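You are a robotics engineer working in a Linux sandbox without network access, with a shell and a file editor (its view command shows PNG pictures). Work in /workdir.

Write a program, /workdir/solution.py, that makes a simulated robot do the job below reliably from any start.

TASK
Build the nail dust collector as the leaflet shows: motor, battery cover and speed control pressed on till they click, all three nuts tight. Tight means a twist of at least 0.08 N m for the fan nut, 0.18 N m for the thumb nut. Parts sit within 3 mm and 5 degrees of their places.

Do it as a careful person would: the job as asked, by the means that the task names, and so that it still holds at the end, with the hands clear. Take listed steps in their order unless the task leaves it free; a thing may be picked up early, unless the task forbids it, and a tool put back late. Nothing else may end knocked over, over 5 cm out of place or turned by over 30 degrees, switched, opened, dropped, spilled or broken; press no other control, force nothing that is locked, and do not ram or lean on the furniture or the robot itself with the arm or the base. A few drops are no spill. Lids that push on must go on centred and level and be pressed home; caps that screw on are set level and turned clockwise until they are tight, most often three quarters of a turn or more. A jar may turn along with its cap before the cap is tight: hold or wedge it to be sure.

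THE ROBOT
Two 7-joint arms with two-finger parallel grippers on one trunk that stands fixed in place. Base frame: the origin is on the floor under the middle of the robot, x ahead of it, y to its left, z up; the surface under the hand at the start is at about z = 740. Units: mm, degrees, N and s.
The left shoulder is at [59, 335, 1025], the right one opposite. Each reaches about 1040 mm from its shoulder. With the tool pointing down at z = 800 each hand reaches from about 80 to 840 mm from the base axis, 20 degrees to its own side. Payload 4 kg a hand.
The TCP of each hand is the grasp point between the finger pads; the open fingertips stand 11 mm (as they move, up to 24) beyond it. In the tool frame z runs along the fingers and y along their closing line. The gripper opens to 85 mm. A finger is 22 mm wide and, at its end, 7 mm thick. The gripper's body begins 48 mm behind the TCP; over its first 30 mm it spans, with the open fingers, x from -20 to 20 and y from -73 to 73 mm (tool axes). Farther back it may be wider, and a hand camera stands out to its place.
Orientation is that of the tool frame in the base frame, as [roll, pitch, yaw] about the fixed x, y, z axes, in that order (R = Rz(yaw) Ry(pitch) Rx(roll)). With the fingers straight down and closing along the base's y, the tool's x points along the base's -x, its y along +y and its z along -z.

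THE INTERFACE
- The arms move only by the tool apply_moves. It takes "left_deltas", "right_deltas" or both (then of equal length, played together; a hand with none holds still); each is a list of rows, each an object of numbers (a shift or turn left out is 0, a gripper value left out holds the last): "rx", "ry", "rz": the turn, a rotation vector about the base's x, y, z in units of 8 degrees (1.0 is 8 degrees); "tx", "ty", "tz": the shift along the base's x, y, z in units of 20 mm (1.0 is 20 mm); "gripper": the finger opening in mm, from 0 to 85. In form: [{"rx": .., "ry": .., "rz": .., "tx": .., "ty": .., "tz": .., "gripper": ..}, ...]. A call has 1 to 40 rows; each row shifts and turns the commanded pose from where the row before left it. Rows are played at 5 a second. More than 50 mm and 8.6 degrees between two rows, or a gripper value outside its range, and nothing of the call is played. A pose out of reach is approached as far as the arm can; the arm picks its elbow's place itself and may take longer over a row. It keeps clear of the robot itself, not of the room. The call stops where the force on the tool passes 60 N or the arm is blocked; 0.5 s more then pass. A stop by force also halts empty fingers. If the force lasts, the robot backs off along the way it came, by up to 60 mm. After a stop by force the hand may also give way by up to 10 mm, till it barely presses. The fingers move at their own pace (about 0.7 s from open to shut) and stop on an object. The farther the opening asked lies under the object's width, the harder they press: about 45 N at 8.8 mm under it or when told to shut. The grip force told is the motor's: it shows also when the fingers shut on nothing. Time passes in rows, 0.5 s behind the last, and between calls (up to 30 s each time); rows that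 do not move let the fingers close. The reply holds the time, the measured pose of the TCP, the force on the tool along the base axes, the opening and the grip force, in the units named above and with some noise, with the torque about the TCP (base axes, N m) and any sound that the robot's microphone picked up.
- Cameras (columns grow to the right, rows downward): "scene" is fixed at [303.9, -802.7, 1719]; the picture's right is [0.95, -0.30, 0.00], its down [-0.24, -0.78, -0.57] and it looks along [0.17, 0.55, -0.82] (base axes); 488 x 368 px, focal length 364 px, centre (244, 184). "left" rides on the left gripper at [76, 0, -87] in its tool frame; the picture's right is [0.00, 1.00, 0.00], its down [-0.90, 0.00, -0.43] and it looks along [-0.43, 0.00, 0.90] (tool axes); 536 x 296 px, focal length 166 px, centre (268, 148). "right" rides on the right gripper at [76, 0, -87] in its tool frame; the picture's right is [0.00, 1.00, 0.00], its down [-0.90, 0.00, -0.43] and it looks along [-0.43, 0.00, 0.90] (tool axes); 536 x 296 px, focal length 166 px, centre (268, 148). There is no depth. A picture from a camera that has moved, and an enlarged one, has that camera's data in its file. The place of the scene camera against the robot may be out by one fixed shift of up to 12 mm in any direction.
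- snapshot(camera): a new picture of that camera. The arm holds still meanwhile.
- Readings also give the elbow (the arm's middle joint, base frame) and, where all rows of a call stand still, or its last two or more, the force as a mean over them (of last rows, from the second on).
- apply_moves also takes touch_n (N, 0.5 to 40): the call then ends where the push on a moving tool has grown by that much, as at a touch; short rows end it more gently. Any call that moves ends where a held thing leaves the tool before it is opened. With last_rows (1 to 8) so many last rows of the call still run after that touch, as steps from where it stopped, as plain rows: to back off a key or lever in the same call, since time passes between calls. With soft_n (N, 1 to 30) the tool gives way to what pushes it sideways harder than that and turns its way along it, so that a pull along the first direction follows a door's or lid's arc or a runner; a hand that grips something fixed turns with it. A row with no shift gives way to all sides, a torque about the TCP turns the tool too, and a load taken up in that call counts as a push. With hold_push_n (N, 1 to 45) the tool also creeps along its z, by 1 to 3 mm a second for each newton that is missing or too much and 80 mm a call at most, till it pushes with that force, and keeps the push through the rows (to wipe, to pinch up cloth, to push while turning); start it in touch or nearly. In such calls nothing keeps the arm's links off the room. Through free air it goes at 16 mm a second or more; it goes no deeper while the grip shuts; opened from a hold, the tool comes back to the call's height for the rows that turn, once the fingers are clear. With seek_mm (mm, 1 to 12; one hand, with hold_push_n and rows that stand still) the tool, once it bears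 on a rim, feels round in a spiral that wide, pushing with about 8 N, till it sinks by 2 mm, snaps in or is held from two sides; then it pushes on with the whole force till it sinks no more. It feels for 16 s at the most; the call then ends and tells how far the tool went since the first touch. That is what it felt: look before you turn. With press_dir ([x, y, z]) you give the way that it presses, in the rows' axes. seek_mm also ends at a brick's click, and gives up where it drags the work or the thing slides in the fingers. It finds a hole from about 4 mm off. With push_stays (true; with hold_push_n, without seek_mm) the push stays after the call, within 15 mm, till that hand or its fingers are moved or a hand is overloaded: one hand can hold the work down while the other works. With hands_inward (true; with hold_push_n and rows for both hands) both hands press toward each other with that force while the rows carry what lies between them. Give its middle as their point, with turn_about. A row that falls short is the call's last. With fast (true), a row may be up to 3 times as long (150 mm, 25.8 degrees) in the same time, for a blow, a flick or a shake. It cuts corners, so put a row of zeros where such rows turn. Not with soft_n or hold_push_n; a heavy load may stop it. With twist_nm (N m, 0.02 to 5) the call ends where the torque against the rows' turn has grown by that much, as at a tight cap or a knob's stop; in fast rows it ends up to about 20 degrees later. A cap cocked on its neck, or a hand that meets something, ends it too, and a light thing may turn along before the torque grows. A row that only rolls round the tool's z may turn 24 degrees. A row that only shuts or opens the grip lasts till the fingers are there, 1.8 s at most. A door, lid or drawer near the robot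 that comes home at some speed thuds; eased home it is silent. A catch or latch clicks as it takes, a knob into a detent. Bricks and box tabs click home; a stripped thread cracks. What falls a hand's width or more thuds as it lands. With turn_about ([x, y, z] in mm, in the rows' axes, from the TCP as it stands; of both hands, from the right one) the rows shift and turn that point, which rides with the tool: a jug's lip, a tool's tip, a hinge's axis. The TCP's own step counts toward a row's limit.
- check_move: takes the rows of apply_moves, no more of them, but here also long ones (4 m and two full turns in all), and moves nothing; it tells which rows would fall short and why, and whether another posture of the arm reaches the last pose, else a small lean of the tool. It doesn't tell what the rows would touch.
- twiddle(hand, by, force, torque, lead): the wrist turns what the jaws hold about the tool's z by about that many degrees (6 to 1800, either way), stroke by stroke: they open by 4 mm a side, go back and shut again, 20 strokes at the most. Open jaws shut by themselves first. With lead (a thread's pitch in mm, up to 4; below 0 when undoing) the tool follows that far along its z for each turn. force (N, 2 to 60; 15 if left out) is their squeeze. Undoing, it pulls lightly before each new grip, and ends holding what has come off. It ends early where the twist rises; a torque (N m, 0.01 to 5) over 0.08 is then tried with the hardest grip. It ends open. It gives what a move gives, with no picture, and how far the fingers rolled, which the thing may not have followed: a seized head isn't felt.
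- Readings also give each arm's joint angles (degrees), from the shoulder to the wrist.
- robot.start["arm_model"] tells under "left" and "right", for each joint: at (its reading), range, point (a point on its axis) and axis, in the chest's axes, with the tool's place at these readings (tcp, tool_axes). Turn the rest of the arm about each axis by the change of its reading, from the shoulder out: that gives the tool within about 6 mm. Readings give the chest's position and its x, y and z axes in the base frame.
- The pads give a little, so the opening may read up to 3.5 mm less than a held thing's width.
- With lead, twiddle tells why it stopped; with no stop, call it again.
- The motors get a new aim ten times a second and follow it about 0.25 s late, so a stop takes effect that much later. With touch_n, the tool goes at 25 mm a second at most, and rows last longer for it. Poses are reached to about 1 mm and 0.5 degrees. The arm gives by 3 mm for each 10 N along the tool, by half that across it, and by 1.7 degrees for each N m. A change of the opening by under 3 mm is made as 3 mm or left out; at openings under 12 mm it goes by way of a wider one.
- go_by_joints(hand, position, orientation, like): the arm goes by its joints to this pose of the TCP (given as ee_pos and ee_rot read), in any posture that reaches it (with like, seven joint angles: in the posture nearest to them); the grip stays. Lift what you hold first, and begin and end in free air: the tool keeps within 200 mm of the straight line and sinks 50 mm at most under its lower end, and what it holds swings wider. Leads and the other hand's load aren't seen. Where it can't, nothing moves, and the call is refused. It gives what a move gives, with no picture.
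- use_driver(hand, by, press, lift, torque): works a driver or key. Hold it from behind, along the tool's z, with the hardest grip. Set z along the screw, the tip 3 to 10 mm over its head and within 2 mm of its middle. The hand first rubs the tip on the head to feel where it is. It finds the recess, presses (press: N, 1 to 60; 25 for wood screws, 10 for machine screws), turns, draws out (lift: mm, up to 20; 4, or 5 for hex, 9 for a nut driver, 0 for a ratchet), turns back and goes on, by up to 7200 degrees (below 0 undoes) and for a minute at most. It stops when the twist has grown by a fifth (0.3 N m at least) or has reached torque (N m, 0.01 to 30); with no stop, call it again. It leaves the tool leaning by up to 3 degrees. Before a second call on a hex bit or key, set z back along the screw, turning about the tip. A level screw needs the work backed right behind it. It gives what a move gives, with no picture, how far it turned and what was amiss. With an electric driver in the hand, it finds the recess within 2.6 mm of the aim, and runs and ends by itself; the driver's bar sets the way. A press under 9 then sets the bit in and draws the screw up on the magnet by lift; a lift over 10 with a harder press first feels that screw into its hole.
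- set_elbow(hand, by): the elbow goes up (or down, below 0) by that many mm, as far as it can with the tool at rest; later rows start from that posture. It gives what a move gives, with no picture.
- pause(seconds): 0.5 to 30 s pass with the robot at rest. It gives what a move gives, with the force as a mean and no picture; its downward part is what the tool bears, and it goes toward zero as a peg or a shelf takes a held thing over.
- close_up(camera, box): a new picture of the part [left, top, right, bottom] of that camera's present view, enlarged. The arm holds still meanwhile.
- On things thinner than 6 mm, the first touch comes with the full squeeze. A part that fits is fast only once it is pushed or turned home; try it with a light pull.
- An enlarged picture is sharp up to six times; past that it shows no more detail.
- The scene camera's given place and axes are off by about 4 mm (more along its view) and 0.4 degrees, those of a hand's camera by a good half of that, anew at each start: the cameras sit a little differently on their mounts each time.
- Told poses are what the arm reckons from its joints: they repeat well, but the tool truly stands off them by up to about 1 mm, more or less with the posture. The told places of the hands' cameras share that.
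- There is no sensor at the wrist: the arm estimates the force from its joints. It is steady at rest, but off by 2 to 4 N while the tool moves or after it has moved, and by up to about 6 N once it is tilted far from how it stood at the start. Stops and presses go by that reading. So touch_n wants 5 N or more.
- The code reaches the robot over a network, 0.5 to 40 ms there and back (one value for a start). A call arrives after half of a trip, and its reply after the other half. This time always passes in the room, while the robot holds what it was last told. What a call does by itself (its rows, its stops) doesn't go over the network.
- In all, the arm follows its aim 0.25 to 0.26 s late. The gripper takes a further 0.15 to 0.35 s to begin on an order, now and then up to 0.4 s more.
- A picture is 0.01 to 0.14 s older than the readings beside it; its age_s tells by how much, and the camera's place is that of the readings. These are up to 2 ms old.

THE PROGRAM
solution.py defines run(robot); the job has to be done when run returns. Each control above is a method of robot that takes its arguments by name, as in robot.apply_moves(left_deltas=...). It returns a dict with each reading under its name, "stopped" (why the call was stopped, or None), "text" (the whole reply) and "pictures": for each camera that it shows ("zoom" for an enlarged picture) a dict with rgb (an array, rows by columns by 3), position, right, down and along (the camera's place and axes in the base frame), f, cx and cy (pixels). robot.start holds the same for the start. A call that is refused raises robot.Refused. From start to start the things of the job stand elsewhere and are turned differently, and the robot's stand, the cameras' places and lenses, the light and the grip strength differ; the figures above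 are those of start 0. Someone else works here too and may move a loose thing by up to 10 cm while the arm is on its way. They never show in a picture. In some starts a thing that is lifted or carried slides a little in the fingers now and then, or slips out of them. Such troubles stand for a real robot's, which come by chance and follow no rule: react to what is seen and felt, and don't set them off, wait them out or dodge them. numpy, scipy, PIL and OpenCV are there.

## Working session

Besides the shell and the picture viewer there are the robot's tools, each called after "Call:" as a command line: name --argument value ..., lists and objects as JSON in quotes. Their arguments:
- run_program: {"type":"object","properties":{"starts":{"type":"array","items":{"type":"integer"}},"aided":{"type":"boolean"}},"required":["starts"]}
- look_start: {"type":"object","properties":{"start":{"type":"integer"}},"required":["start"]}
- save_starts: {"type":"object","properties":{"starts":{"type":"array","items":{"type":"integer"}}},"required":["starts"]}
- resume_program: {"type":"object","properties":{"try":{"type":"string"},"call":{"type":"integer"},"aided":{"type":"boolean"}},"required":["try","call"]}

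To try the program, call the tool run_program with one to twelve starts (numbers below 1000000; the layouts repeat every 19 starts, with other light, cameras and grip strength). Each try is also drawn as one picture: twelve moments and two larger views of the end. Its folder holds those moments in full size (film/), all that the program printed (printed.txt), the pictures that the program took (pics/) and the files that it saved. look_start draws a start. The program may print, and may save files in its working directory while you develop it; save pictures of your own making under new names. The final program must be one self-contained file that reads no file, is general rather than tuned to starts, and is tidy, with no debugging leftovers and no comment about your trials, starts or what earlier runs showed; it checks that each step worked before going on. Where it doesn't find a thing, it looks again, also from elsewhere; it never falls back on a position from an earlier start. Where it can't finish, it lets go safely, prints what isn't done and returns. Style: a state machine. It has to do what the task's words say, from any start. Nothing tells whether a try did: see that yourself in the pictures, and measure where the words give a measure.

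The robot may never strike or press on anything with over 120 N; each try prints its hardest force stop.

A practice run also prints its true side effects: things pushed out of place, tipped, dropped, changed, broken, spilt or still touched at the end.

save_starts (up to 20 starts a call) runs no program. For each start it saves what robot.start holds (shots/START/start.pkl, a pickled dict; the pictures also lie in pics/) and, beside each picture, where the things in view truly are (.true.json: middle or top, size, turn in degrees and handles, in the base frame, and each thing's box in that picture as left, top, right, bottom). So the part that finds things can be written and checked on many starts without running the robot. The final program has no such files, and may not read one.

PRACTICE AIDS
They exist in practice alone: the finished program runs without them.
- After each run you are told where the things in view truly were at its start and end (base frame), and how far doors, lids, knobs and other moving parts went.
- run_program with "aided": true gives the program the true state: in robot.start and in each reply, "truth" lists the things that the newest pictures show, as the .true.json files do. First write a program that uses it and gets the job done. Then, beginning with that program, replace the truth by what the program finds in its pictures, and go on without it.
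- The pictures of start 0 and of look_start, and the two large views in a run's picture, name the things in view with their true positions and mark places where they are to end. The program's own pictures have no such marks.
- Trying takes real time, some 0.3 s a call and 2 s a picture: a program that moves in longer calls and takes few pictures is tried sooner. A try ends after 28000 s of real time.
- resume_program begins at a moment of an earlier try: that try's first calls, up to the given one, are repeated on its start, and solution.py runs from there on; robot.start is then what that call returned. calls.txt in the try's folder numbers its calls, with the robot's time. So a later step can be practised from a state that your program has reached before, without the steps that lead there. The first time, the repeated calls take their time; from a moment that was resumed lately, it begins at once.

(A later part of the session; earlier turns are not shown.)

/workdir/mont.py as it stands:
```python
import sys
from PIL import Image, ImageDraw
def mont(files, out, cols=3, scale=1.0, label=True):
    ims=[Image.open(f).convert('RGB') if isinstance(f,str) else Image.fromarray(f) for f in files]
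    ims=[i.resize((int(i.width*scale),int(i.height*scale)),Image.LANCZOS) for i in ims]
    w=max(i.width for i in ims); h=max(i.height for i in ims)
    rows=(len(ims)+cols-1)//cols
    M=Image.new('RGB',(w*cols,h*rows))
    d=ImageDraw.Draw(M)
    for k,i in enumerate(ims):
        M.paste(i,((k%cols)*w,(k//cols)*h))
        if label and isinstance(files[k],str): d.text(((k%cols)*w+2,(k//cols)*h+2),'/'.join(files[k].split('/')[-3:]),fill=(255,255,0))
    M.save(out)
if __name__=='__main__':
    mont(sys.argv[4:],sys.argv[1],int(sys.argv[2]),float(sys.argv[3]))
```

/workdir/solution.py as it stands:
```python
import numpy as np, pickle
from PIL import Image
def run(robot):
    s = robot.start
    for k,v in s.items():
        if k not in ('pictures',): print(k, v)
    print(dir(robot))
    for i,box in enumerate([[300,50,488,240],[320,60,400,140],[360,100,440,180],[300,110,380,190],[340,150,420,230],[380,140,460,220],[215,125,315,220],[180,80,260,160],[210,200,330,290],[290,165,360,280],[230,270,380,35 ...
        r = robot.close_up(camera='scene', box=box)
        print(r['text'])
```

View /workdir/v/a.png

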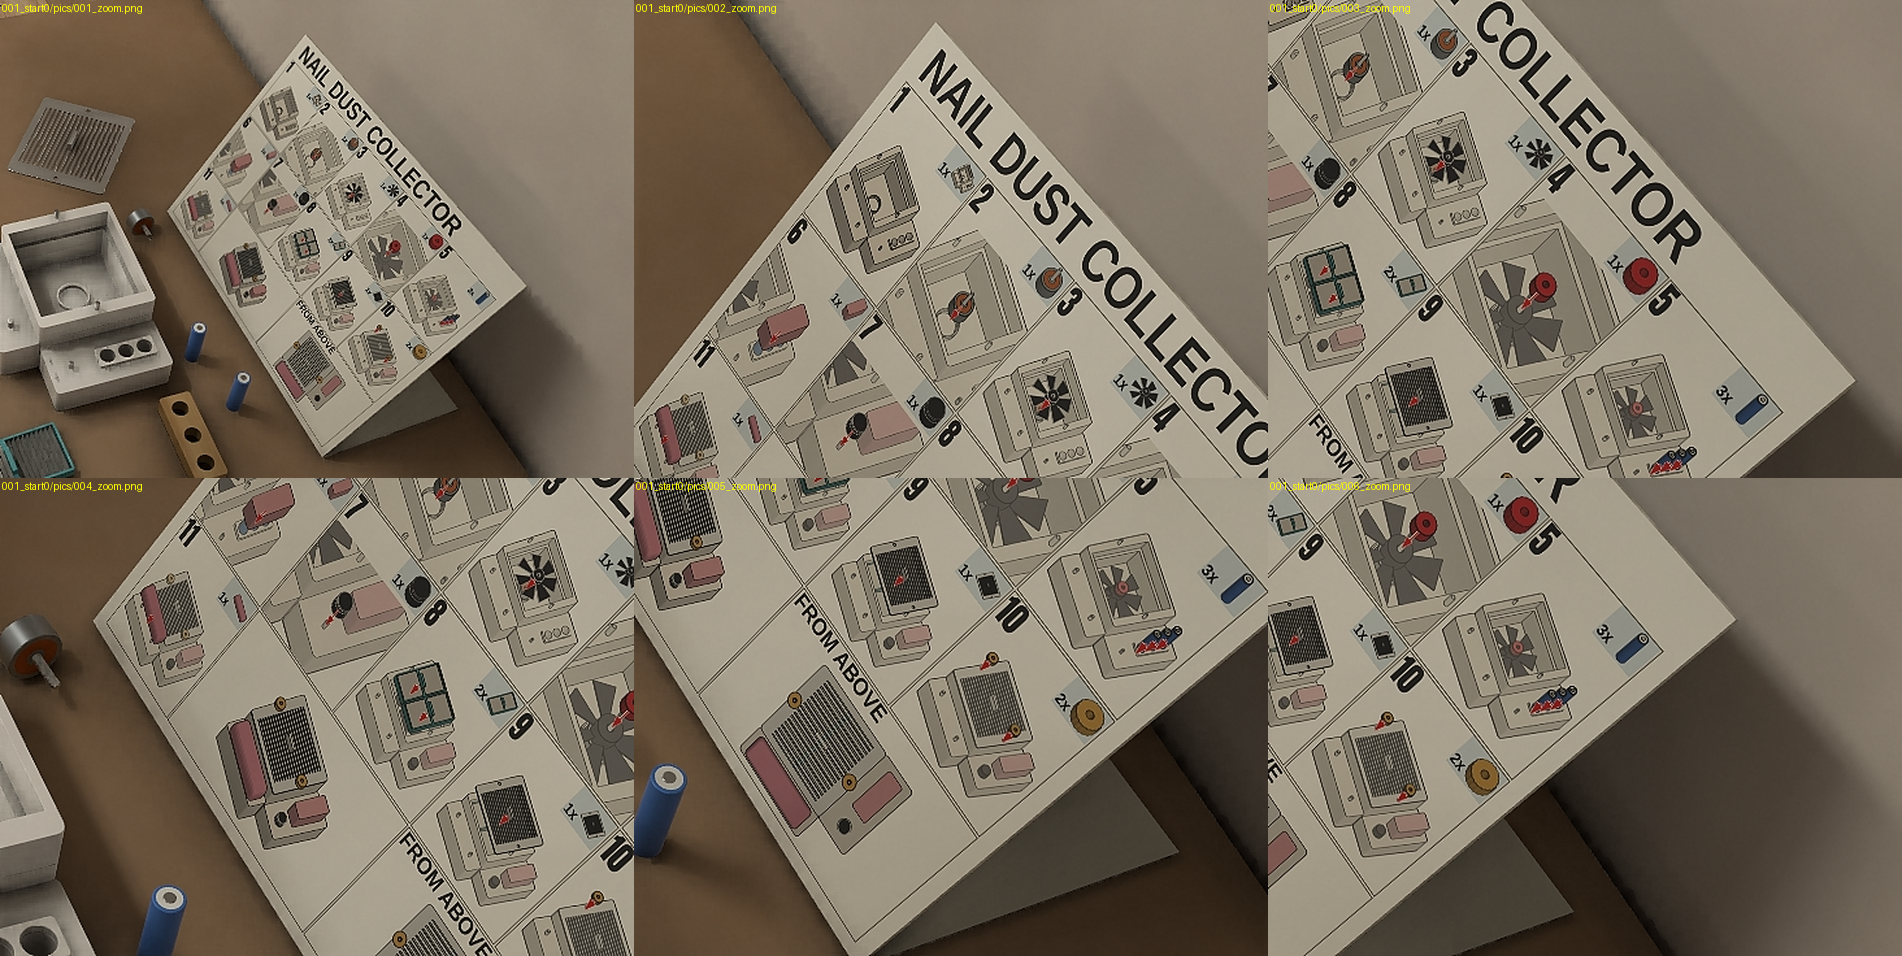

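View /workdir/v/b.png

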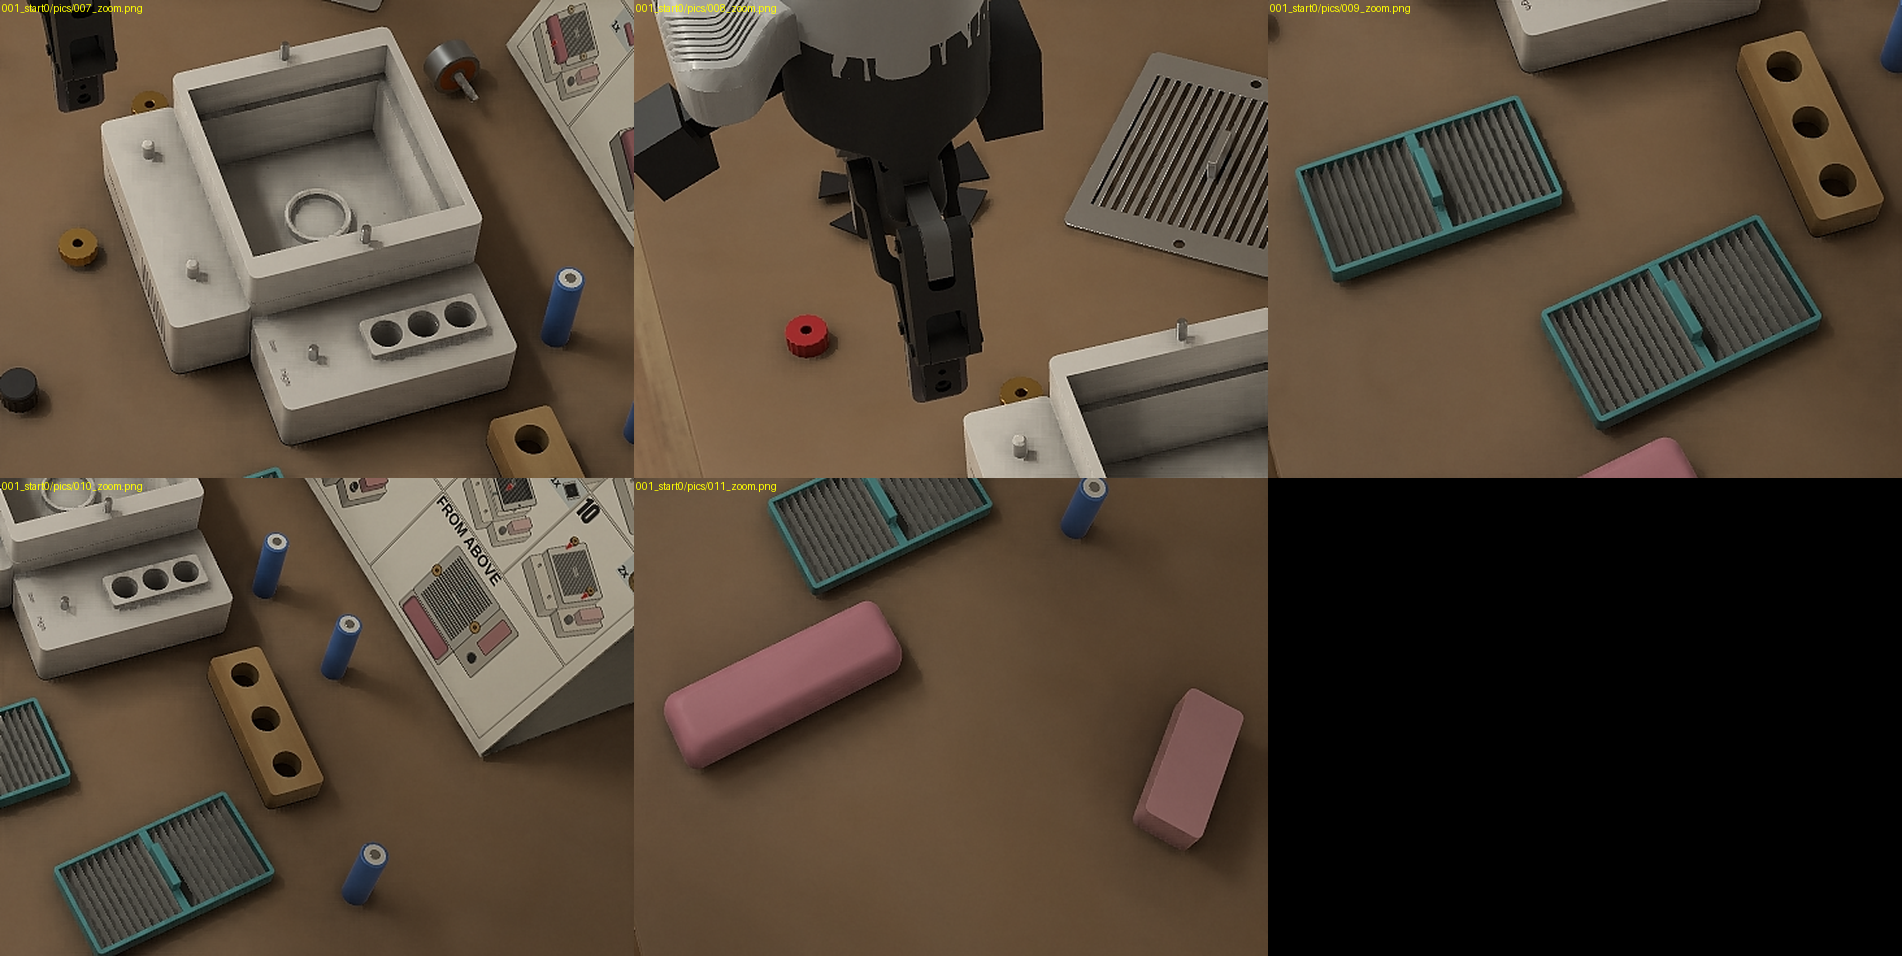

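```bash
cd /workdir; cat > showstarts.py <<'EOF'
import pickle, json, numpy as np
from mont import mont
ims=[]
for s in range(19):
    d=pickle.load(open(f'shots/{s}/start.pkl','rb'))
    ims.append(d['pictures']['scene']['rgb'])
    th={}
    for c in ('scene','right','left'):
        for t in json.load(open(f'shots/{s}/pics/000_{c}.true.json'))['things']:
            th[(t['name'],tuple(t['centre']))]=t
    p=d['pictures']
    print(s, 'L',d['left_ee_pos'],d['left_ee_rot'],'R',d['right_ee_pos'],d['right_ee_rot'],'chest',d['chest position'],d['chest axes'][0],'scene',p['scene']['position'],p['scene']['f'],p['scene']['rgb'].shape,p['left']['f'],p['left']['rgb'].shape)
    print('    '+'; '.join(f"{t['name']} {[int(x) for x in t['centre']]} y{t['yaw']:.0f} t{t['tilt']}" for k,t in sorted(th.items())))
mont(ims[:12],'v/a.png',4,1.0); mont(ims[12:],'v/b.png',4,1.0)
EOF
python3 showstarts.py
```

```text
0 L [512.7, 181.2, 999.3] [-179.9, 0.1, 180.0] R [411.0, -206.2, 1083.0] [180.0, 0.0, -180.0] chest [-0.1, 0.1, 1024.7] [1.0, 0.0, 0.0] scene [ 303.9 -802.7 1719. ] 364.2 (368, 488, 3) 166.3 (296, 536, 3)
    battery [667, -493, 772] y-144 t0; battery [706, -245, 772] y-23 t0; battery [727, -327, 772] y129 t0; battery cover [661, -658, 756] y134 t0; battery rack [655, -360, 751] y-90 t0; collector housing [565, -151, 788] y-90 t0; fan motor [722, -36, 758] y-83 t90; fan nut [401, 95, 746] y82 t0; fan wheel [488, 206, 748] y-99 t0; pleated filter [440, -329, 752] y-86 t0; pleated filter [546, -444, 752] y-82 t0; speed control [369, -189, 748] y-146 t0; thumb nut [432, -92, 746] y42 t0; thumb nut [510, 10, 746] y77 t0; top grille [686, 168, 748] y-127 t0; wrist pad [447, -537, 755] y-171 t0
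1 L [449.4, 305.5, 1058.6] [180.0, -0.1, -180.0] R [452.1, -80.5, 1104.3] [180.0, -0.1, -179.8] chest [0.0, 0.0, 1024.7] [1.0, 0.0, 0.0] scene [ 227.4 -524.9 1681.1] 442.7 (368, 488, 3) 166.3 (296, 536, 3)
    battery [711, -77, 772] y-80 t0; battery [719, 70, 772] y-153 t0; battery [792, -299, 772] y-118 t0; battery cover [723, -283, 756] y-31 t0; battery rack [655, -160, 751] y-90 t0; collector housing [565, 49, 788] y-90 t0; fan motor [550, 464, 758] y37 t90; fan nut [423, 43, 746] y26 t0; fan wheel [425, 405, 748] y-82 t0; pleated filter [438, -274, 752] y-109 t0; pleated filter [503, -155, 752] y-76 t0; speed control [441, 244, 748] y53 t0; thumb nut [373, -89, 746] y-9 t0; thumb nut [435, 301, 746] y27 t0; top grille [651, 314, 748] y-175 t0; wrist pad [561, -433, 755] y177 t0
2 L [468.3, 416.8, 1058.2] [-180.0, 0.0, 180.0] R [376.4, 19.5, 1018.2] [-180.0, 0.1, 180.0] chest [-0.0, 0.1, 1024.9] [1.0, 0.0004, 0.0] scene [ 236.    -2.6 1911.5] 426.0 (368, 488, 3) 166.3 (296, 536, 3)
    battery [490, -115, 772] y-91 t0; battery [614, -171, 772] y54 t0; battery [618, 143, 772] y164 t0; battery cover [430, -384, 756] y-89 t0; battery rack [555, -160, 751] y-90 t0; collector housing [465, 49, 788] y-90 t0; fan motor [454, 439, 758] y15 t90; fan nut [410, 208, 746] y-77 t0; fan wheel [317, 454, 748] y98 t0; pleated filter [325, -284, 752] y-110 t0; pleated filter [368, -154, 752] y-103 t0; speed control [263, -38, 748] y142 t0; thumb nut [288, 124, 746] y-83 t0; thumb nut [304, 37, 746] y-141 t0; top grille [585, 348, 748] y89 t0; wrist pad [550, -374, 755] y118 t0
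3 L [462.0, 286.4, 1073.6] [-180.0, 0.0, -179.9] R [532.2, -109.5, 1022.3] [179.9, 0.1, -179.9] chest [0.3, -0.0, 1024.8] [1.0, 0.0004, 0.0] scene [ 287.6  932.3 1192.7] 465.6 (368, 488, 3) 166.3 (296, 536, 3)
    battery [379, -35, 772] y166 t0; battery [637, -139, 772] y-168 t0; battery [679, 99, 772] y-27 t0; battery cover [625, -391, 756] y-46 t0; battery rack [628, -209, 751] y-88 t0; collector housing [515, -1, 788] y-90 t0; fan motor [325, -54, 758] y-31 t90; fan nut [323, -121, 746] y65 t0; fan wheel [376, 383, 748] y-32 t0; pleated filter [366, -208, 752] y84 t0; pleated filter [445, -334, 752] y-97 t0; speed control [367, 28, 748] y-46 t0; thumb nut [273, -116, 746] y-99 t0; thumb nut [399, 157, 746] y69 t0; top grille [588, 277, 748] y-70 t0; wrist pad [575, -515, 755] y17 t0
4 L [520.3, 158.3, 1014.3] [180.0, 0.0, -179.9] R [486.2, -244.1, 1039.7] [180.0, 0.1, 180.0] chest [0.0, 0.1, 1024.8] [1.0, 0.0004, 0.0] scene [ 204.6 -289.1 2204.8] 505.5 (368, 488, 3) 166.3 (296, 536, 3)
    battery [479, -270, 772] y-107 t0; battery [680, -474, 772] y121 t0; battery [741, -112, 772] y-154 t0; battery cover [764, -503, 756] y89 t0; battery rack [705, -360, 751] y-90 t0; collector housing [615, -151, 788] y-90 t0; fan motor [771, -52, 758] y-109 t90; fan nut [468, -70, 746] y109 t0; fan wheel [457, 165, 748] y153 t0; pleated filter [460, -484, 752] y179 t0; pleated filter [596, -451, 752] y172 t0; speed control [424, -273, 748] y-47 t0; thumb nut [418, -82, 746] y-175 t0; thumb nut [631, -345, 746] y-101 t0; top grille [664, 182, 748] y4 t0; wrist pad [602, -623, 755] y66 t0
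5 L [437.0, 144.1, 1074.2] [-179.9, 0.1, -180.0] R [412.0, -204.8, 1106.3] [179.9, 0.1, 180.0] chest [0.0, 0.2, 1024.7] [1.0, 0.0, 0.0] scene [ 116.2 -753.3 1553. ] 429.3 (368, 488, 3) 166.3 (296, 536, 3)
    battery [422, -340, 772] y-178 t0; battery [754, -142, 772] y30 t0; battery [899, -394, 772] y5 t0; battery cover [608, -625, 756] y88 t0; collector housing [615, -151, 788] y-90 t0; fan motor [768, -81, 758] y59 t90; fan nut [478, -122, 746] y3 t0; fan wheel [502, 266, 748] y-104 t0; pleated filter [536, -355, 752] y-98 t0; pleated filter [555, -461, 752] y-88 t0; speed control [465, -188, 748] y-24 t0; thumb nut [427, -401, 746] y-140 t0; thumb nut [430, 40, 746] y-64 t0; top grille [688, 143, 748] y-111 t0; wrist pad [563, -541, 755] y2 t0
6 L [471.9, 268.9, 1104.0] [-180.0, 0.0, 179.9] R [436.5, -144.5, 1058.8] [180.0, 0.0, -180.0] chest [0.0, -0.0, 1024.7] [1.0, 0.0, 0.0] scene [ 306.9  768.9 1455. ] 448.9 (368, 488, 3) 166.3 (296, 536, 3)
    battery [432, -164, 772] y101 t0; battery [615, -491, 772] y0 t0; battery [694, -124, 772] y-7 t0; battery cover [739, -561, 756] y-136 t0; battery rack [655, -310, 751] y-90 t0; collector housing [565, -101, 788] y-90 t0; fan motor [435, 108, 758] y-139 t90; fan nut [360, 27, 746] y-4 t0; fan wheel [387, 280, 748] y-136 t0; pleated filter [360, -333, 752] y176 t0; pleated filter [538, -293, 752] y-86 t0; speed control [367, 149, 748] y50 t0; thumb nut [391, -102, 746] y-158 t0; thumb nut [433, -352, 746] y-40 t0; top grille [604, 158, 748] y-163 t0; wrist pad [428, -498, 755] y38 t0
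7 L [456.9, 294.0, 1089.4] [180.0, 0.1, 180.0] R [449.2, -97.8, 1053.2] [-180.0, 0.0, 180.0] chest [0.0, -0.1, 1024.7] [1.0, 0.0004, 0.0] scene [ 316.7 -148.  1919.1] 404.7 (368, 488, 3) 166.3 (296, 536, 3)
    battery [579, -367, 772] y-47 t0; battery [703, -149, 772] y-11 t0; battery [756, -105, 772] y128 t0; battery cover [598, -293, 756] y-178 t0; battery rack [655, -210, 751] y-90 t0; collector housing [565, -1, 788] y-90 t0; fan motor [450, 223, 758] y46 t90; fan nut [407, 124, 746] y-34 t0; fan wheel [457, 352, 748] y109 t0; pleated filter [465, -300, 752] y-84 t0; pleated filter [490, -181, 752] y-94 t0; speed control [392, -91, 748] y-140 t0; thumb nut [390, 59, 746] y-113 t0; thumb nut [450, -375, 746] y52 t0; top grille [654, 312, 748] y0 t0; wrist pad [807, -372, 755] y27 t0
8 L [462.2, 423.0, 1023.2] [-180.0, 0.0, 179.9] R [376.4, 16.0, 1041.8] [180.0, 0.0, -180.0] chest [0.0, -0.1, 1024.5] [1.0, 0.0, 0.0] scene [ 237.8 -549.3 1689. ] 341.7 (368, 488, 3) 166.3 (296, 536, 3)
    battery [352, -149, 772] y-55 t0; battery [681, -32, 772] y59 t0; battery [683, 12, 772] y120 t0; battery cover [609, -292, 756] y-61 t0; battery rack [605, -160, 751] y-90 t0; collector housing [515, 49, 788] y-90 t0; fan motor [334, -8, 758] y-1 t90; fan nut [313, 62, 746] y24 t0; fan wheel [408, 310, 748] y113 t0; pleated filter [457, -146, 752] y-63 t0; pleated filter [462, -279, 752] y-95 t0; speed control [300, -105, 748] y153 t0; thumb nut [304, 325, 746] y-175 t0; thumb nut [345, 137, 746] y-153 t0; top grille [599, 314, 748] y99 t0; wrist pad [422, -418, 755] y-93 t0
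9 L [480.9, 253.1, 1059.1] [-180.0, 0.0, -179.9] R [498.8, -214.8, 1029.4] [-180.0, -0.1, -180.0] chest [0.1, 0.2, 1024.6] [1.0, 0.0004, 0.0] scene [ 176.8  587.  1411.7] 401.3 (368, 488, 3) 166.3 (296, 536, 3)
    battery [348, -132, 772] y-178 t0; battery [655, -338, 772] y-37 t0; battery [660, -295, 772] y-110 t0; battery cover [313, -430, 756] y2 t0; battery rack [605, -360, 751] y-90 t0; collector housing [515, -151, 788] y-90 t0; fan motor [435, 20, 758] y-92 t90; fan nut [319, -15, 746] y-113 t0; fan wheel [488, 194, 748] y-109 t0; pleated filter [431, -356, 752] y-91 t0; pleated filter [508, -483, 752] y-97 t0; speed control [317, -293, 748] y-145 t0; thumb nut [307, 192, 746] y19 t0; thumb nut [377, -225, 746] y-85 t0; top grille [674, 148, 748] y105 t0; wrist pad [497, -662, 755] y27 t0
10 L [515.2, 172.5, 1002.5] [-180.0, 0.0, 180.0] R [409.8, -208.6, 1090.7] [180.0, 0.0, 180.0] chest [-0.1, -0.0, 1024.9] [1.0, 0.0004, 0.0] scene [  55.7  324.5 1637.3] 382.3 (368, 488, 3) 166.3 (296, 536, 3)
    battery [443, -527, 772] y-154 t0; battery [679, -313, 772] y179 t0; battery [684, -189, 772] y-107 t0; battery cover [641, -555, 756] y-170 t0; battery rack [605, -360, 751] y-90 t0; collector housing [515, -151, 788] y-90 t0; fan motor [336, -28, 758] y-132 t90; fan nut [352, -122, 746] y-51 t0; fan wheel [359, 191, 748] y-157 t0; pleated filter [392, -452, 752] y96 t0; pleated filter [476, -351, 752] y-98 t0; speed control [325, -184, 748] y-155 t0; thumb nut [322, -306, 746] y111 t0; thumb nut [411, 16, 746] y-145 t0; top grille [578, 126, 748] y-54 t0; wrist pad [552, -549, 755] y-99 t0
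11 L [454.2, 298.5, 1078.5] [-180.0, 0.0, 180.0] R [374.6, -34.9, 1105.5] [179.9, 0.0, 180.0] chest [-0.1, -0.2, 1024.8] [1.0, 0.0, 0.0] scene [ -96.  1336.2 1775.8] 505.5 (368, 488, 3) 166.3 (296, 536, 3)
    battery [361, -156, 772] y139 t0; battery [589, -340, 772] y47 t0; battery [709, -218, 772] y20 t0; battery cover [690, -364, 756] y43 t0; collector housing [565, -1, 788] y-90 t0; fan motor [417, 160, 758] y-18 t90; fan nut [380, 223, 746] y145 t0; fan wheel [433, 377, 748] y-6 t0; pleated filter [486, -319, 752] y-73 t0; pleated filter [528, -202, 752] y-83 t0; speed control [408, -57, 748] y0 t0; thumb nut [350, 163, 746] y-31 t0; thumb nut [401, 54, 746] y-131 t0; top grille [629, 248, 748] y-31 t0; wrist pad [508, -489, 755] y131 t0
12 L [450.7, 90.6, 1040.8] [180.0, 0.0, -180.0] R [400.6, -225.8, 1096.5] [180.0, 0.1, 180.0] chest [-0.1, -0.1, 1024.7] [1.0, 0.0004, 0.0] scene [ 230.5 -765.6 1709.6] 384.5 (368, 488, 3) 166.3 (296, 536, 3)
    battery [405, -252, 772] y114 t0; battery [539, -554, 772] y84 t0; battery [700, -242, 772] y-76 t0; battery cover [655, -504, 756] y-127 t0; battery rack [655, -360, 751] y-90 t0; collector housing [565, -151, 788] y-90 t0; fan motor [491, 239, 758] y128 t90; fan nut [429, -103, 746] y116 t0; fan wheel [416, 69, 748] y-45 t0; pleated filter [436, -346, 752] y-81 t0; pleated filter [501, -464, 752] y-82 t0; speed control [385, -496, 748] y-122 t0; thumb nut [523, 40, 746] y-173 t0; thumb nut [556, -329, 746] y37 t0; top grille [696, 128, 748] y178 t0; wrist pad [613, -647, 755] y160 t0
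13 L [474.8, 265.4, 1067.6] [180.0, 0.0, -179.7] R [538.1, -75.7, 1006.9] [180.0, 0.0, 180.0] chest [0.2, -0.1, 1024.9] [1.0, 0.0004, 0.0] scene [  52.6  722.1 1400.4] 396.4 (368, 488, 3) 166.3 (296, 536, 3)
    battery [343, -91, 772] y105 t0; battery [550, -291, 772] y177 t0; battery [677, -8, 772] y-113 t0; battery cover [641, -403, 756] y12 t0; battery rack [605, -260, 751] y-90 t0; collector housing [515, -51, 788] y-90 t0; dust collector leaflet [834, -41, 873] y-93 t0; fan motor [582, 177, 758] y-64 t90; fan nut [316, 50, 746] y-15 t0; fan wheel [390, 344, 748] y144 t0; pleated filter [433, -259, 752] y-86 t0; pleated filter [440, -355, 752] y-90 t0; speed control [330, -32, 748] y134 t0; top grille [598, 330, 748] y34 t0; wrist pad [469, -488, 755] y-54 t0
14 L [471.9, 269.3, 1002.4] [180.0, 0.0, 180.0] R [447.3, -109.3, 1079.4] [179.9, 0.1, 179.9] chest [-0.1, -0.0, 1024.7] [1.0, 0.0, 0.0] scene [ 198.2  688.7 1978.2] 498.0 (368, 488, 3) 166.3 (296, 536, 3)
    battery [405, -191, 772] y-112 t0; battery [440, -49, 772] y34 t0; battery [645, -269, 772] y32 t0; battery cover [797, -344, 756] y-69 t0; battery rack [705, -210, 751] y-90 t0; collector housing [615, -1, 788] y-90 t0; fan motor [416, 166, 758] y111 t90; fan nut [774, -67, 746] y78 t0; fan wheel [542, 396, 748] y121 t0; pleated filter [501, -205, 752] y-87 t0; pleated filter [530, -309, 752] y-86 t0; speed control [497, 168, 748] y117 t0; thumb nut [617, 156, 746] y-31 t0; thumb nut [650, -170, 746] y-96 t0; top grille [768, 336, 748] y-129 t0; wrist pad [580, -444, 755] y-50 t0
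15 L [466.2, 420.2, 1035.8] [179.9, 0.0, -180.0] R [531.7, -111.9, 1015.1] [-179.9, 0.0, 180.0] chest [0.0, 0.0, 1024.9] [1.0, 0.0, 0.0] scene [  90.6   34.2 1856.6] 443.4 (368, 488, 3) 166.3 (296, 536, 3)
    battery [507, -259, 772] y172 t0; battery [522, 162, 772] y-3 t0; battery [652, -317, 772] y-61 t0; battery cover [415, -313, 756] y97 t0; battery rack [555, -210, 751] y-90 t0; collector housing [465, -1, 788] y-90 t0; fan motor [309, 174, 758] y-69 t90; fan nut [351, 241, 746] y-125 t0; fan wheel [370, 351, 748] y-76 t0; pleated filter [296, -403, 752] y2 t0; pleated filter [399, -187, 752] y-93 t0; speed control [326, -104, 748] y178 t0; thumb nut [306, -3, 746] y66 t0; thumb nut [573, 195, 746] y157 t0; top grille [575, 363, 748] y149 t0; wrist pad [503, -457, 755] y-176 t0
16 L [420.2, 187.2, 1106.1] [180.0, 0.1, 180.0] R [427.8, -169.3, 1078.9] [180.0, 0.0, -180.0] chest [0.0, 0.1, 1024.6] [1.0, 0.0004, 0.0] scene [ 214.8 -713.7 1688.3] 450.7 (368, 488, 3) 166.3 (296, 536, 3)
    battery [324, -58, 772] y-74 t0; battery [343, -147, 772] y90 t0; battery [680, -34, 772] y-25 t0; battery cover [698, -379, 756] y-108 t0; battery rack [605, -260, 751] y-90 t0; collector housing [515, -51, 788] y-90 t0; fan motor [360, 114, 758] y-138 t90; fan nut [660, 14, 746] y-50 t0; fan wheel [362, 295, 748] y96 t0; pleated filter [329, -277, 752] y-161 t0; pleated filter [461, -273, 752] y-153 t0; speed control [380, -93, 748] y-158 t0; thumb nut [332, 34, 746] y-24 t0; thumb nut [384, -2, 746] y-140 t0; top grille [604, 169, 748] y4 t0; wrist pad [544, -537, 755] y-50 t0
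17 L [501.5, 376.3, 1067.9] [-180.0, 0.1, 180.0] R [376.0, 5.8, 1053.0] [180.0, 0.0, 180.0] chest [-0.1, 0.0, 1024.7] [1.0, 0.0, 0.0] scene [1.5000e+00 1.2714e+03 1.8993e+03] 505.5 (368, 488, 3) 166.3 (296, 536, 3)
    battery [427, -140, 772] y-118 t0; battery [643, -235, 772] y-131 t0; battery [797, 134, 772] y-105 t0; battery cover [593, -161, 756] y135 t0; collector housing [615, 49, 788] y-90 t0; fan motor [475, 71, 758] y-69 t90; fan nut [378, 296, 746] y10 t0; fan wheel [496, 357, 748] y-149 t0; pleated filter [540, -255, 752] y-90 t0; pleated filter [570, -397, 752] y11 t0; speed control [440, 223, 748] y100 t0; thumb nut [419, -17, 746] y-152 t0; thumb nut [478, -31, 746] y-98 t0; top grille [694, 318, 748] y166 t0; wrist pad [420, -247, 755] y-77 t0
18 L [504.9, 371.0, 1040.4] [-179.9, 0.0, -180.0] R [374.4, -34.0, 1028.1] [-180.0, 0.0, 180.0] chest [0.3, 0.2, 1024.6] [1.0, 0.0, 0.0] scene [ 349.1 -562.  1683.8] 332.7 (368, 488, 3) 166.3 (296, 536, 3)
    battery [484, -405, 772] y-86 t0; battery [719, -311, 772] y-16 t0; battery [773, -126, 772] y-159 t0; battery cover [422, -310, 756] y162 t0; battery rack [705, -160, 751] y-90 t0; collector housing [615, 49, 788] y-90 t0; fan motor [417, 59, 758] y52 t90; fan nut [536, 205, 746] y-158 t0; fan wheel [486, 381, 748] y66 t0; pleated filter [482, -141, 752] y-91 t0; pleated filter [541, -251, 752] y-72 t0; speed control [480, 6, 748] y-135 t0; thumb nut [419, 206, 746] y-81 t0; thumb nut [445, 276, 746] y-108 t0; top grille [691, 312, 748] y67 t0; wrist pad [566, -355, 755] y-2 t0
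```

View /workdir/v/a.png

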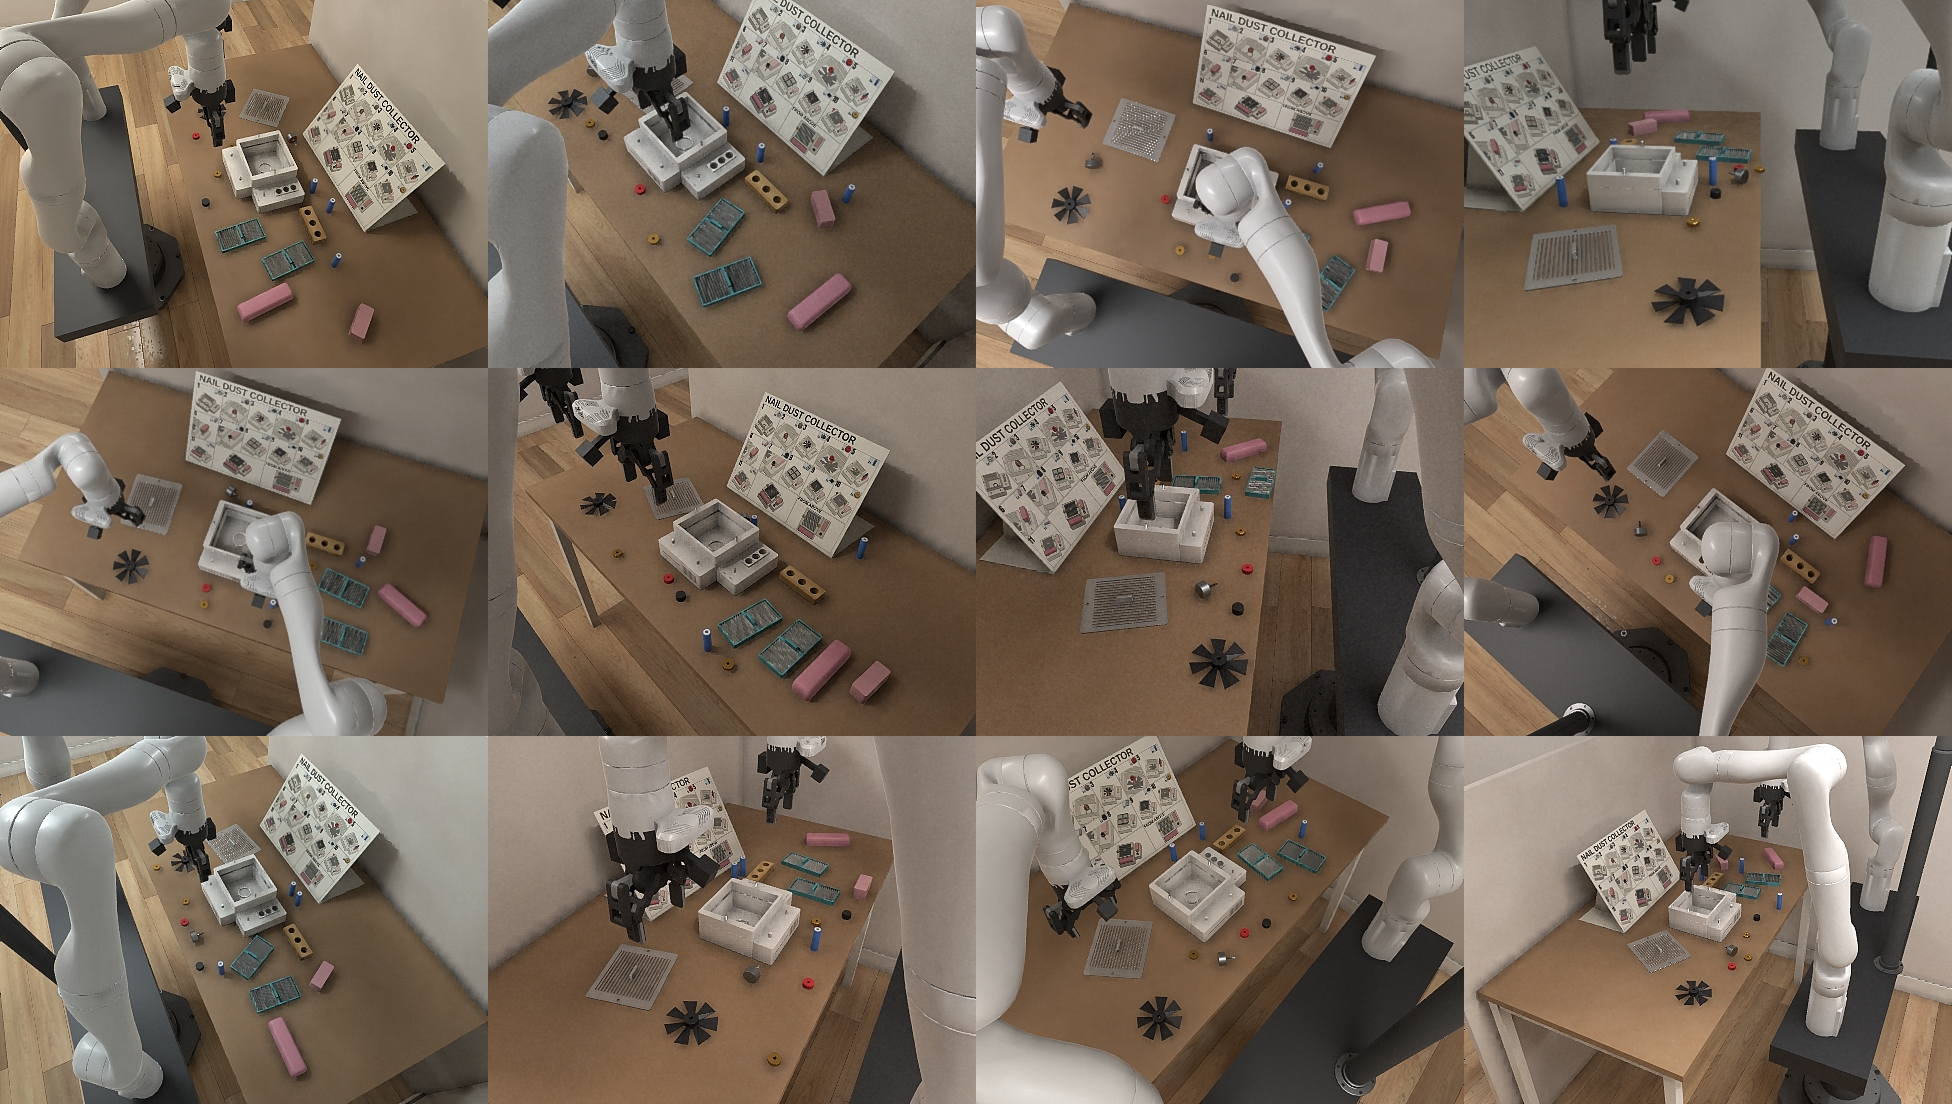

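View /workdir/v/b.png

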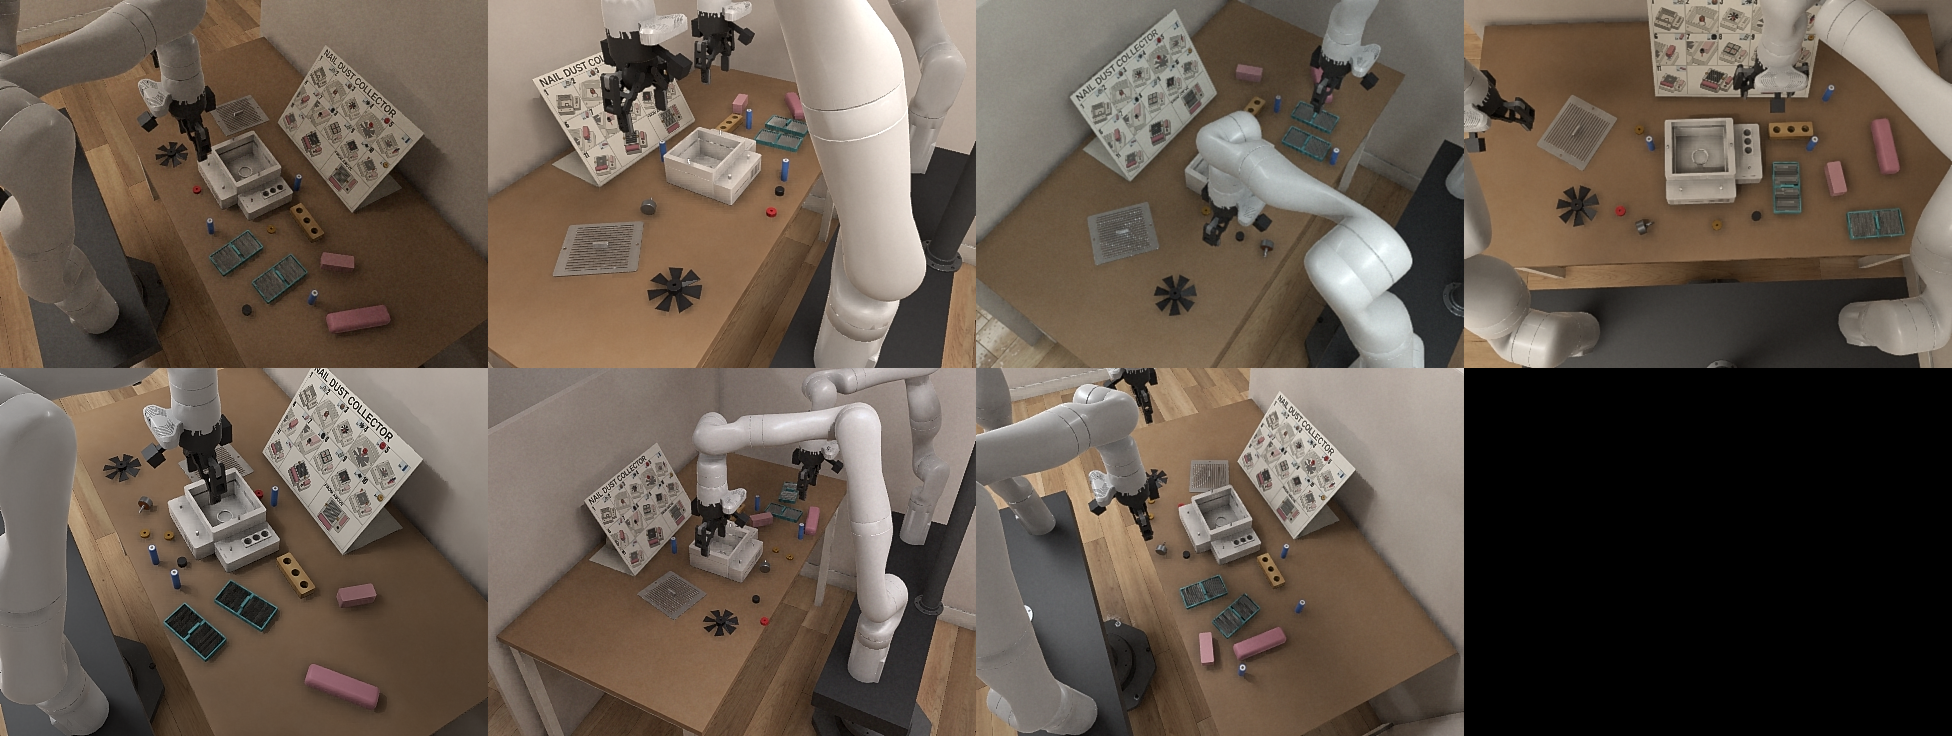

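```bash
cd /workdir; cat > lib0.py <<'EOF'
import numpy as np, time, pickle, os
from scipy.spatial.transform import Rotation as Rot
from PIL import Image
def down(yaw=0.0, tilt=0.0):
    """tool down; yaw 0: camera toward the robot; tilt>0 lifts the camera side"""
    R0=np.diag([-1.0,1.0,-1.0])
    return Rot.from_euler('z',yaw,degrees=True).as_matrix()@R0@Rot.from_euler('y',tilt,degrees=True).as_matrix()
class Bot:
    def __init__(s,robot):
        s.r=robot; s.last=robot.start; s.n=0
        s.cmd={h:s.pose(h) for h in ('left','right')}
    def pose(s,h):
        return np.array(s.last[h+'_ee_pos'],float),Rot.from_euler('xyz',s.last[h+'_ee_rot'],degrees=True).as_matrix()
    def rows(s,h,p,R,step=40,ang=8,g=None):
        p0,R0=s.pose(h)
        d=np.array(p,float)-p0; rv=Rot.from_matrix(R@R0.T).as_rotvec(degrees=True)
        n=int(max(1,np.ceil(np.linalg.norm(d)/step),np.ceil(np.linalg.norm(rv)/ang)))
        row=dict(tx=d[0]/n/20,ty=d[1]/n/20,tz=d[2]/n/20,rx=rv[0]/n/8,ry=rv[1]/n/8,rz=rv[2]/n/8)
        row={k:float(v) for k,v in row.items()}
        if g is not None: row['gripper']=float(g)
        return [dict(row) for _ in range(n)]
    def move(s,h,p,R=None,step=40,ang=8,g=None,**kw):
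        if R is None: R=s.pose(h)[1]
        rows=s.rows(h,p,R,step,ang,g)
        t=time.time()
        for i in range(0,len(rows),40):
            s.last=s.r.apply_moves(**{h+'_deltas':rows[i:i+40]},**kw)
        q,Q=s.pose(h)
        print('move',h,np.round(p,1),'err',np.round(q-p,1),np.round(Rot.from_matrix(Q@R.T).as_rotvec(degrees=True),1),'stop',s.last['stopped'],'F',s.last[h+'_ft_force'],'w',s.last[h+'_width'],'t %.1f'%(time.time()-t),list(s.last.get('pictures',{})))
        return s.last
    def zoom(s,h,P,z):
        p,R=s.pose(h)
        c=p+R@np.array([76,0,-87.]); r=R@np.array([0,1.,0]); d=R@np.array([-.9026,0,-.4305]); a=R@np.array([-.4305,0,.9026])
        v=np.array(P)-c; u=268+166.3*(v@r)/(v@a); w=148+166.3*(v@d)/(v@a)
        bw,bh=268/z,148/z
        u=np.clip(u,bw,536-bw); w=np.clip(w,bh,296-bh)
        t=time.time()
        o=s.r.close_up(camera=h,box=[float(u-bw),float(w-bh),float(u+bw),float(w+bh)])
        print('zoom',o['text'],'%.1f'%(time.time()-t))
        return o['pictures']['zoom']
    def aim(s,h,P,dist,R):
        c=np.array(P)-dist*(R@np.array([-.4305,0,.9026]))
        return c-R@np.array([76,0,-87.])
EOF
cat > t1.py <<'EOF'
def run(robot):
    print(os.getcwd(), os.path.exists('/workdir/lib0.py'))
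    b=Bot(robot)
    o=b.move('left',[450,400,1050],down())
    print(o['text']); print(o.keys())
    b.move('right',[520,-130,1000],down())
    H=np.array([565,-151,740.])
    R=down(0,0)
    b.move('right',[580,-128,900],R)
    robot.snapshot(camera='right')
    b.zoom('right',[585,-125,750],6)
    b.zoom('right',[585,-125,790],2)
    b.move('right',[580,-240,900],R)
    b.zoom('right',[600,-240,790],3)
    b.zoom('right',[520,-240,790],6)
    b.move('right',[500,-125,900],R)
    b.zoom('right',[490,-125,790],2.5)
    b.zoom('right',[490,-175,800],6)
    # leaflet
    for sgn in (1,):
        R=down(0,-30)
        print(R[:,2])
    R=down(0,30)
    print(R[:,2])
    R=down(0,30) if down(0,30)[0,2]>0 else down(0,-30)
    b.move('right',[600,-151,1000],R)
    robot.snapshot(camera='right')
    for v in (95,135,175):
        for u in (190,268,346):
            robot.close_up(camera='right',box=[u-45,v-25,u+45,v+25])
EOF
cat lib0.py t1.py > solution.py
```

```text
(no output)
```

Call:
run_program --starts '[0]' --aided true

```text
start 0: the program ran to its end; ended at 11 s after 23 calls; force stops 0; side effects: none; picture: runs/003_start0/film.png
truly, at the start (base frame, mm): fan wheel middle [488.0, 206.0, 748.0], turned -99.0 degrees; battery middle [667.0, -493.0, 772.0], turned -144.0 degrees; battery middle [727.0, -327.0, 772.0], turned 129.0 degrees; battery middle [706.0, -245.0, 772.0], turned -23.0 degrees; pleated filter middle [440.0, -329.0, 752.0], turned -86.0 degrees; pleated filter middle [546.0, -444.0, 752.0], turned -82.0 degrees; top grille middle [686.0, 168.0, 748.0], turned -127.0 degrees; wrist pad middle [447.0, -537.0, 755.0], turned -171.0 degrees; fan motor middle [722.0, -36.0, 758.0], turned -83.0 degrees; fan nut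 middle [401.0, 95.0, 746.0], turned 82.0 degrees; battery cover middle [661.0, -658.0, 756.0], turned 134.0 degrees; speed control middle [369.0, -189.0, 748.0], turned -146.0 degrees; thumb nut middle [510.0, 10.0, 746.0], turned 77.0 degrees; thumb nut middle [432.0, -92.0, 746.0], turned 42.0 degrees; collector housing middle [565.0, -151.0, 788.0], turned -90.0 degrees; battery rack middle [655.0, -360.0, 751.0], turned -90.0 degrees
truly, at the end (base frame, mm): fan wheel middle [488.0, 206.0, 748.0], turned -99.0 degrees; battery middle [667.0, -493.0, 772.0], turned -144.0 degrees; battery middle [727.0, -327.0, 772.0], turned 129.0 degrees; battery middle [706.0, -245.0, 772.0], turned -23.0 degrees; pleated filter middle [440.0, -329.0, 752.0], turned -86.0 degrees; pleated filter middle [546.0, -444.0, 752.0], turned -82.0 degrees; top grille middle [686.0, 168.0, 748.0], turned -127.0 degrees; wrist pad middle [447.0, -537.0, 755.0], turned -171.0 degrees; fan motor middle [722.0, -36.0, 758.0], turned -83.0 degrees; fan nut middle [401.0, 95.0, 746.0], turned 82.0 degrees; battery cover middle [661.0, -658.0, 756.0], turned 134.0 degrees; speed control middle [369.0, -189.0, 748.0], turned -146.0 degrees; thumb nut middle [510.0, 10.0, 746.0], turned 77.0 degrees; thumb nut middle [432.0, -92.0, 746.0], turned 42.0 degrees; collector housing middle [565.0, -151.0, 788.0], turned -90.0 degrees; dust collector leaflet middle [879.0, -209.0, 873.0], turned -87.0 degrees
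/workdir/runs/003_start0 True
move left [ 450  400 1050] err [0.  0.1 0.4] [-0.1 -0.1 -0. ] stop None F [1.2, -0.6, 0.9] w 85.3 t 2.2 []
clock: 2.5
left_ee_pos: [450.0, 400.1, 1050.4]
left_ee_rot: [-179.9, 0.1, 180.0]
left_ft_force: [1.2, -0.6, 0.9]
left_wrist_torque: [0.04, 0.36, -0.03]
left_width: 85.3
left_finger_force: 0.0
left_joint angles: [-49.0, 19.7, -53.2, 90.2, 16.0, 78.1, 174.1]
left_elbow: [144.2, 439.0, 1423.1]
right_ee_pos: [410.9, -206.3, 1083.1]
right_ee_rot: [180.0, 0.0, -180.0]
right_ft_force: [0.0, 0.7, 0.3]
right_wrist_torque: [-0.11, 0.01, -0.03]
right_width: 85.3
right_finger_force: 0.1
right_joint angles: [-28.3, 17.4, -63.5, 89.1, 15.7, 83.2, 144.0]
right_elbow: [161.8, -395.0, 1428.0]
left joints allow a turn about the tool's z of: [50.0, -360.0]
chest position: [-0.1, 0.1, 1024.7]
chest axes: [[1.0, 0.0, 0.0], [0.0, 1.0, 0.0], [0.0, 0.0, 1.0]]
dict_keys(['stopped', 'text', 'clock', 'left_ee_pos', 'left_ee_rot', 'left_ft_force', 'left_wrist_torque', 'left_width', 'left_finger_force', 'left_joint angles', 'left_elbow', 'right_ee_pos', 'right_ee_rot', 'right_ft_force', 'right_wrist_torque', 'right_width', 'right_finger_force', 'right_joint angles', 'right_elbow', "left joints allow a turn about the tool's z of", 'chest position', 'chest axes', 'truth', 'pictures'])
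move right [ 520 -130 1000] err [-0.1 -0.5  0.3] [0. 0. 0.] stop None F [0.4, 0.9, 0.5] w 85.3 t 1.6 []
move right [ 580 -128  900] err [0.2 0.  0.2] [-0.1  0.1  0. ] stop None F [0.1, -0.2, 0.5] w 85.3 t 1.2 []
zoom 6.00 times; it has an f, cx and cy of its own 0.4
zoom 2.00 times; it has an f, cx and cy of its own 0.3
move right [ 580 -240  900] err [-0.1  1.5 -0.5] [-0.1 -0.   0. ] stop None F [1.7, 0.2, 0.2] w 85.3 t 2.0 []
zoom 3.00 times; it has an f, cx and cy of its own 0.6
zoom 6.00 times; it has an f, cx and cy of its own 0.4
move right [ 500 -125  900] err [ 0.7 -1.6 -0.6] [0. 0. 0.] stop None F [0.9, -0.4, 0.0] w 85.3 t 2.4 []
zoom 2.50 times; it has an f, cx and cy of its own 0.5
zoom 6.00 times; it has an f, cx and cy of its own 0.4
[ 0.5        0.        -0.8660254]
[-0.5        0.        -0.8660254]
move right [ 600 -151 1000] err [-0.4 -0.1  0.8] [ 0.2  0.1 -0. ] stop None F [-0.1, 0.1, -0.5] w 85.3 t 1.7 []
```

```bash
cd /workdir; cat runs/002*/printed.txt | cut -c1-250; ls runs/002*/pics
```

```text
cat: 'runs/002*/printed.txt': No such file or directory
ls: cannot access 'runs/002*/pics': No such file or directory
```

```bash
cd /workdir; ls runs/003*/pics | grep png | tr '\n' ' '; P=runs/003_start0/pics; python3 mont.py v/a.png 3 1.2 $(ls $P/*.png | sed -n 4,12p); python3 mont.py v/b.png 3 1.2 $(ls $P/*.png | tail -9)
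```

```text
000_left.png 000_right.png 000_scene.png 005_right.png 006_zoom.png 007_zoom.png 009_zoom.png 010_zoom.png 012_zoom.png 013_zoom.png 016_right.png 017_zoom.png 018_zoom.png 019_zoom.png 020_zoom.png 021_zoom.png 022_zoom.png 023_zoom.png 024_zoom.png 025_zoom.png 
```

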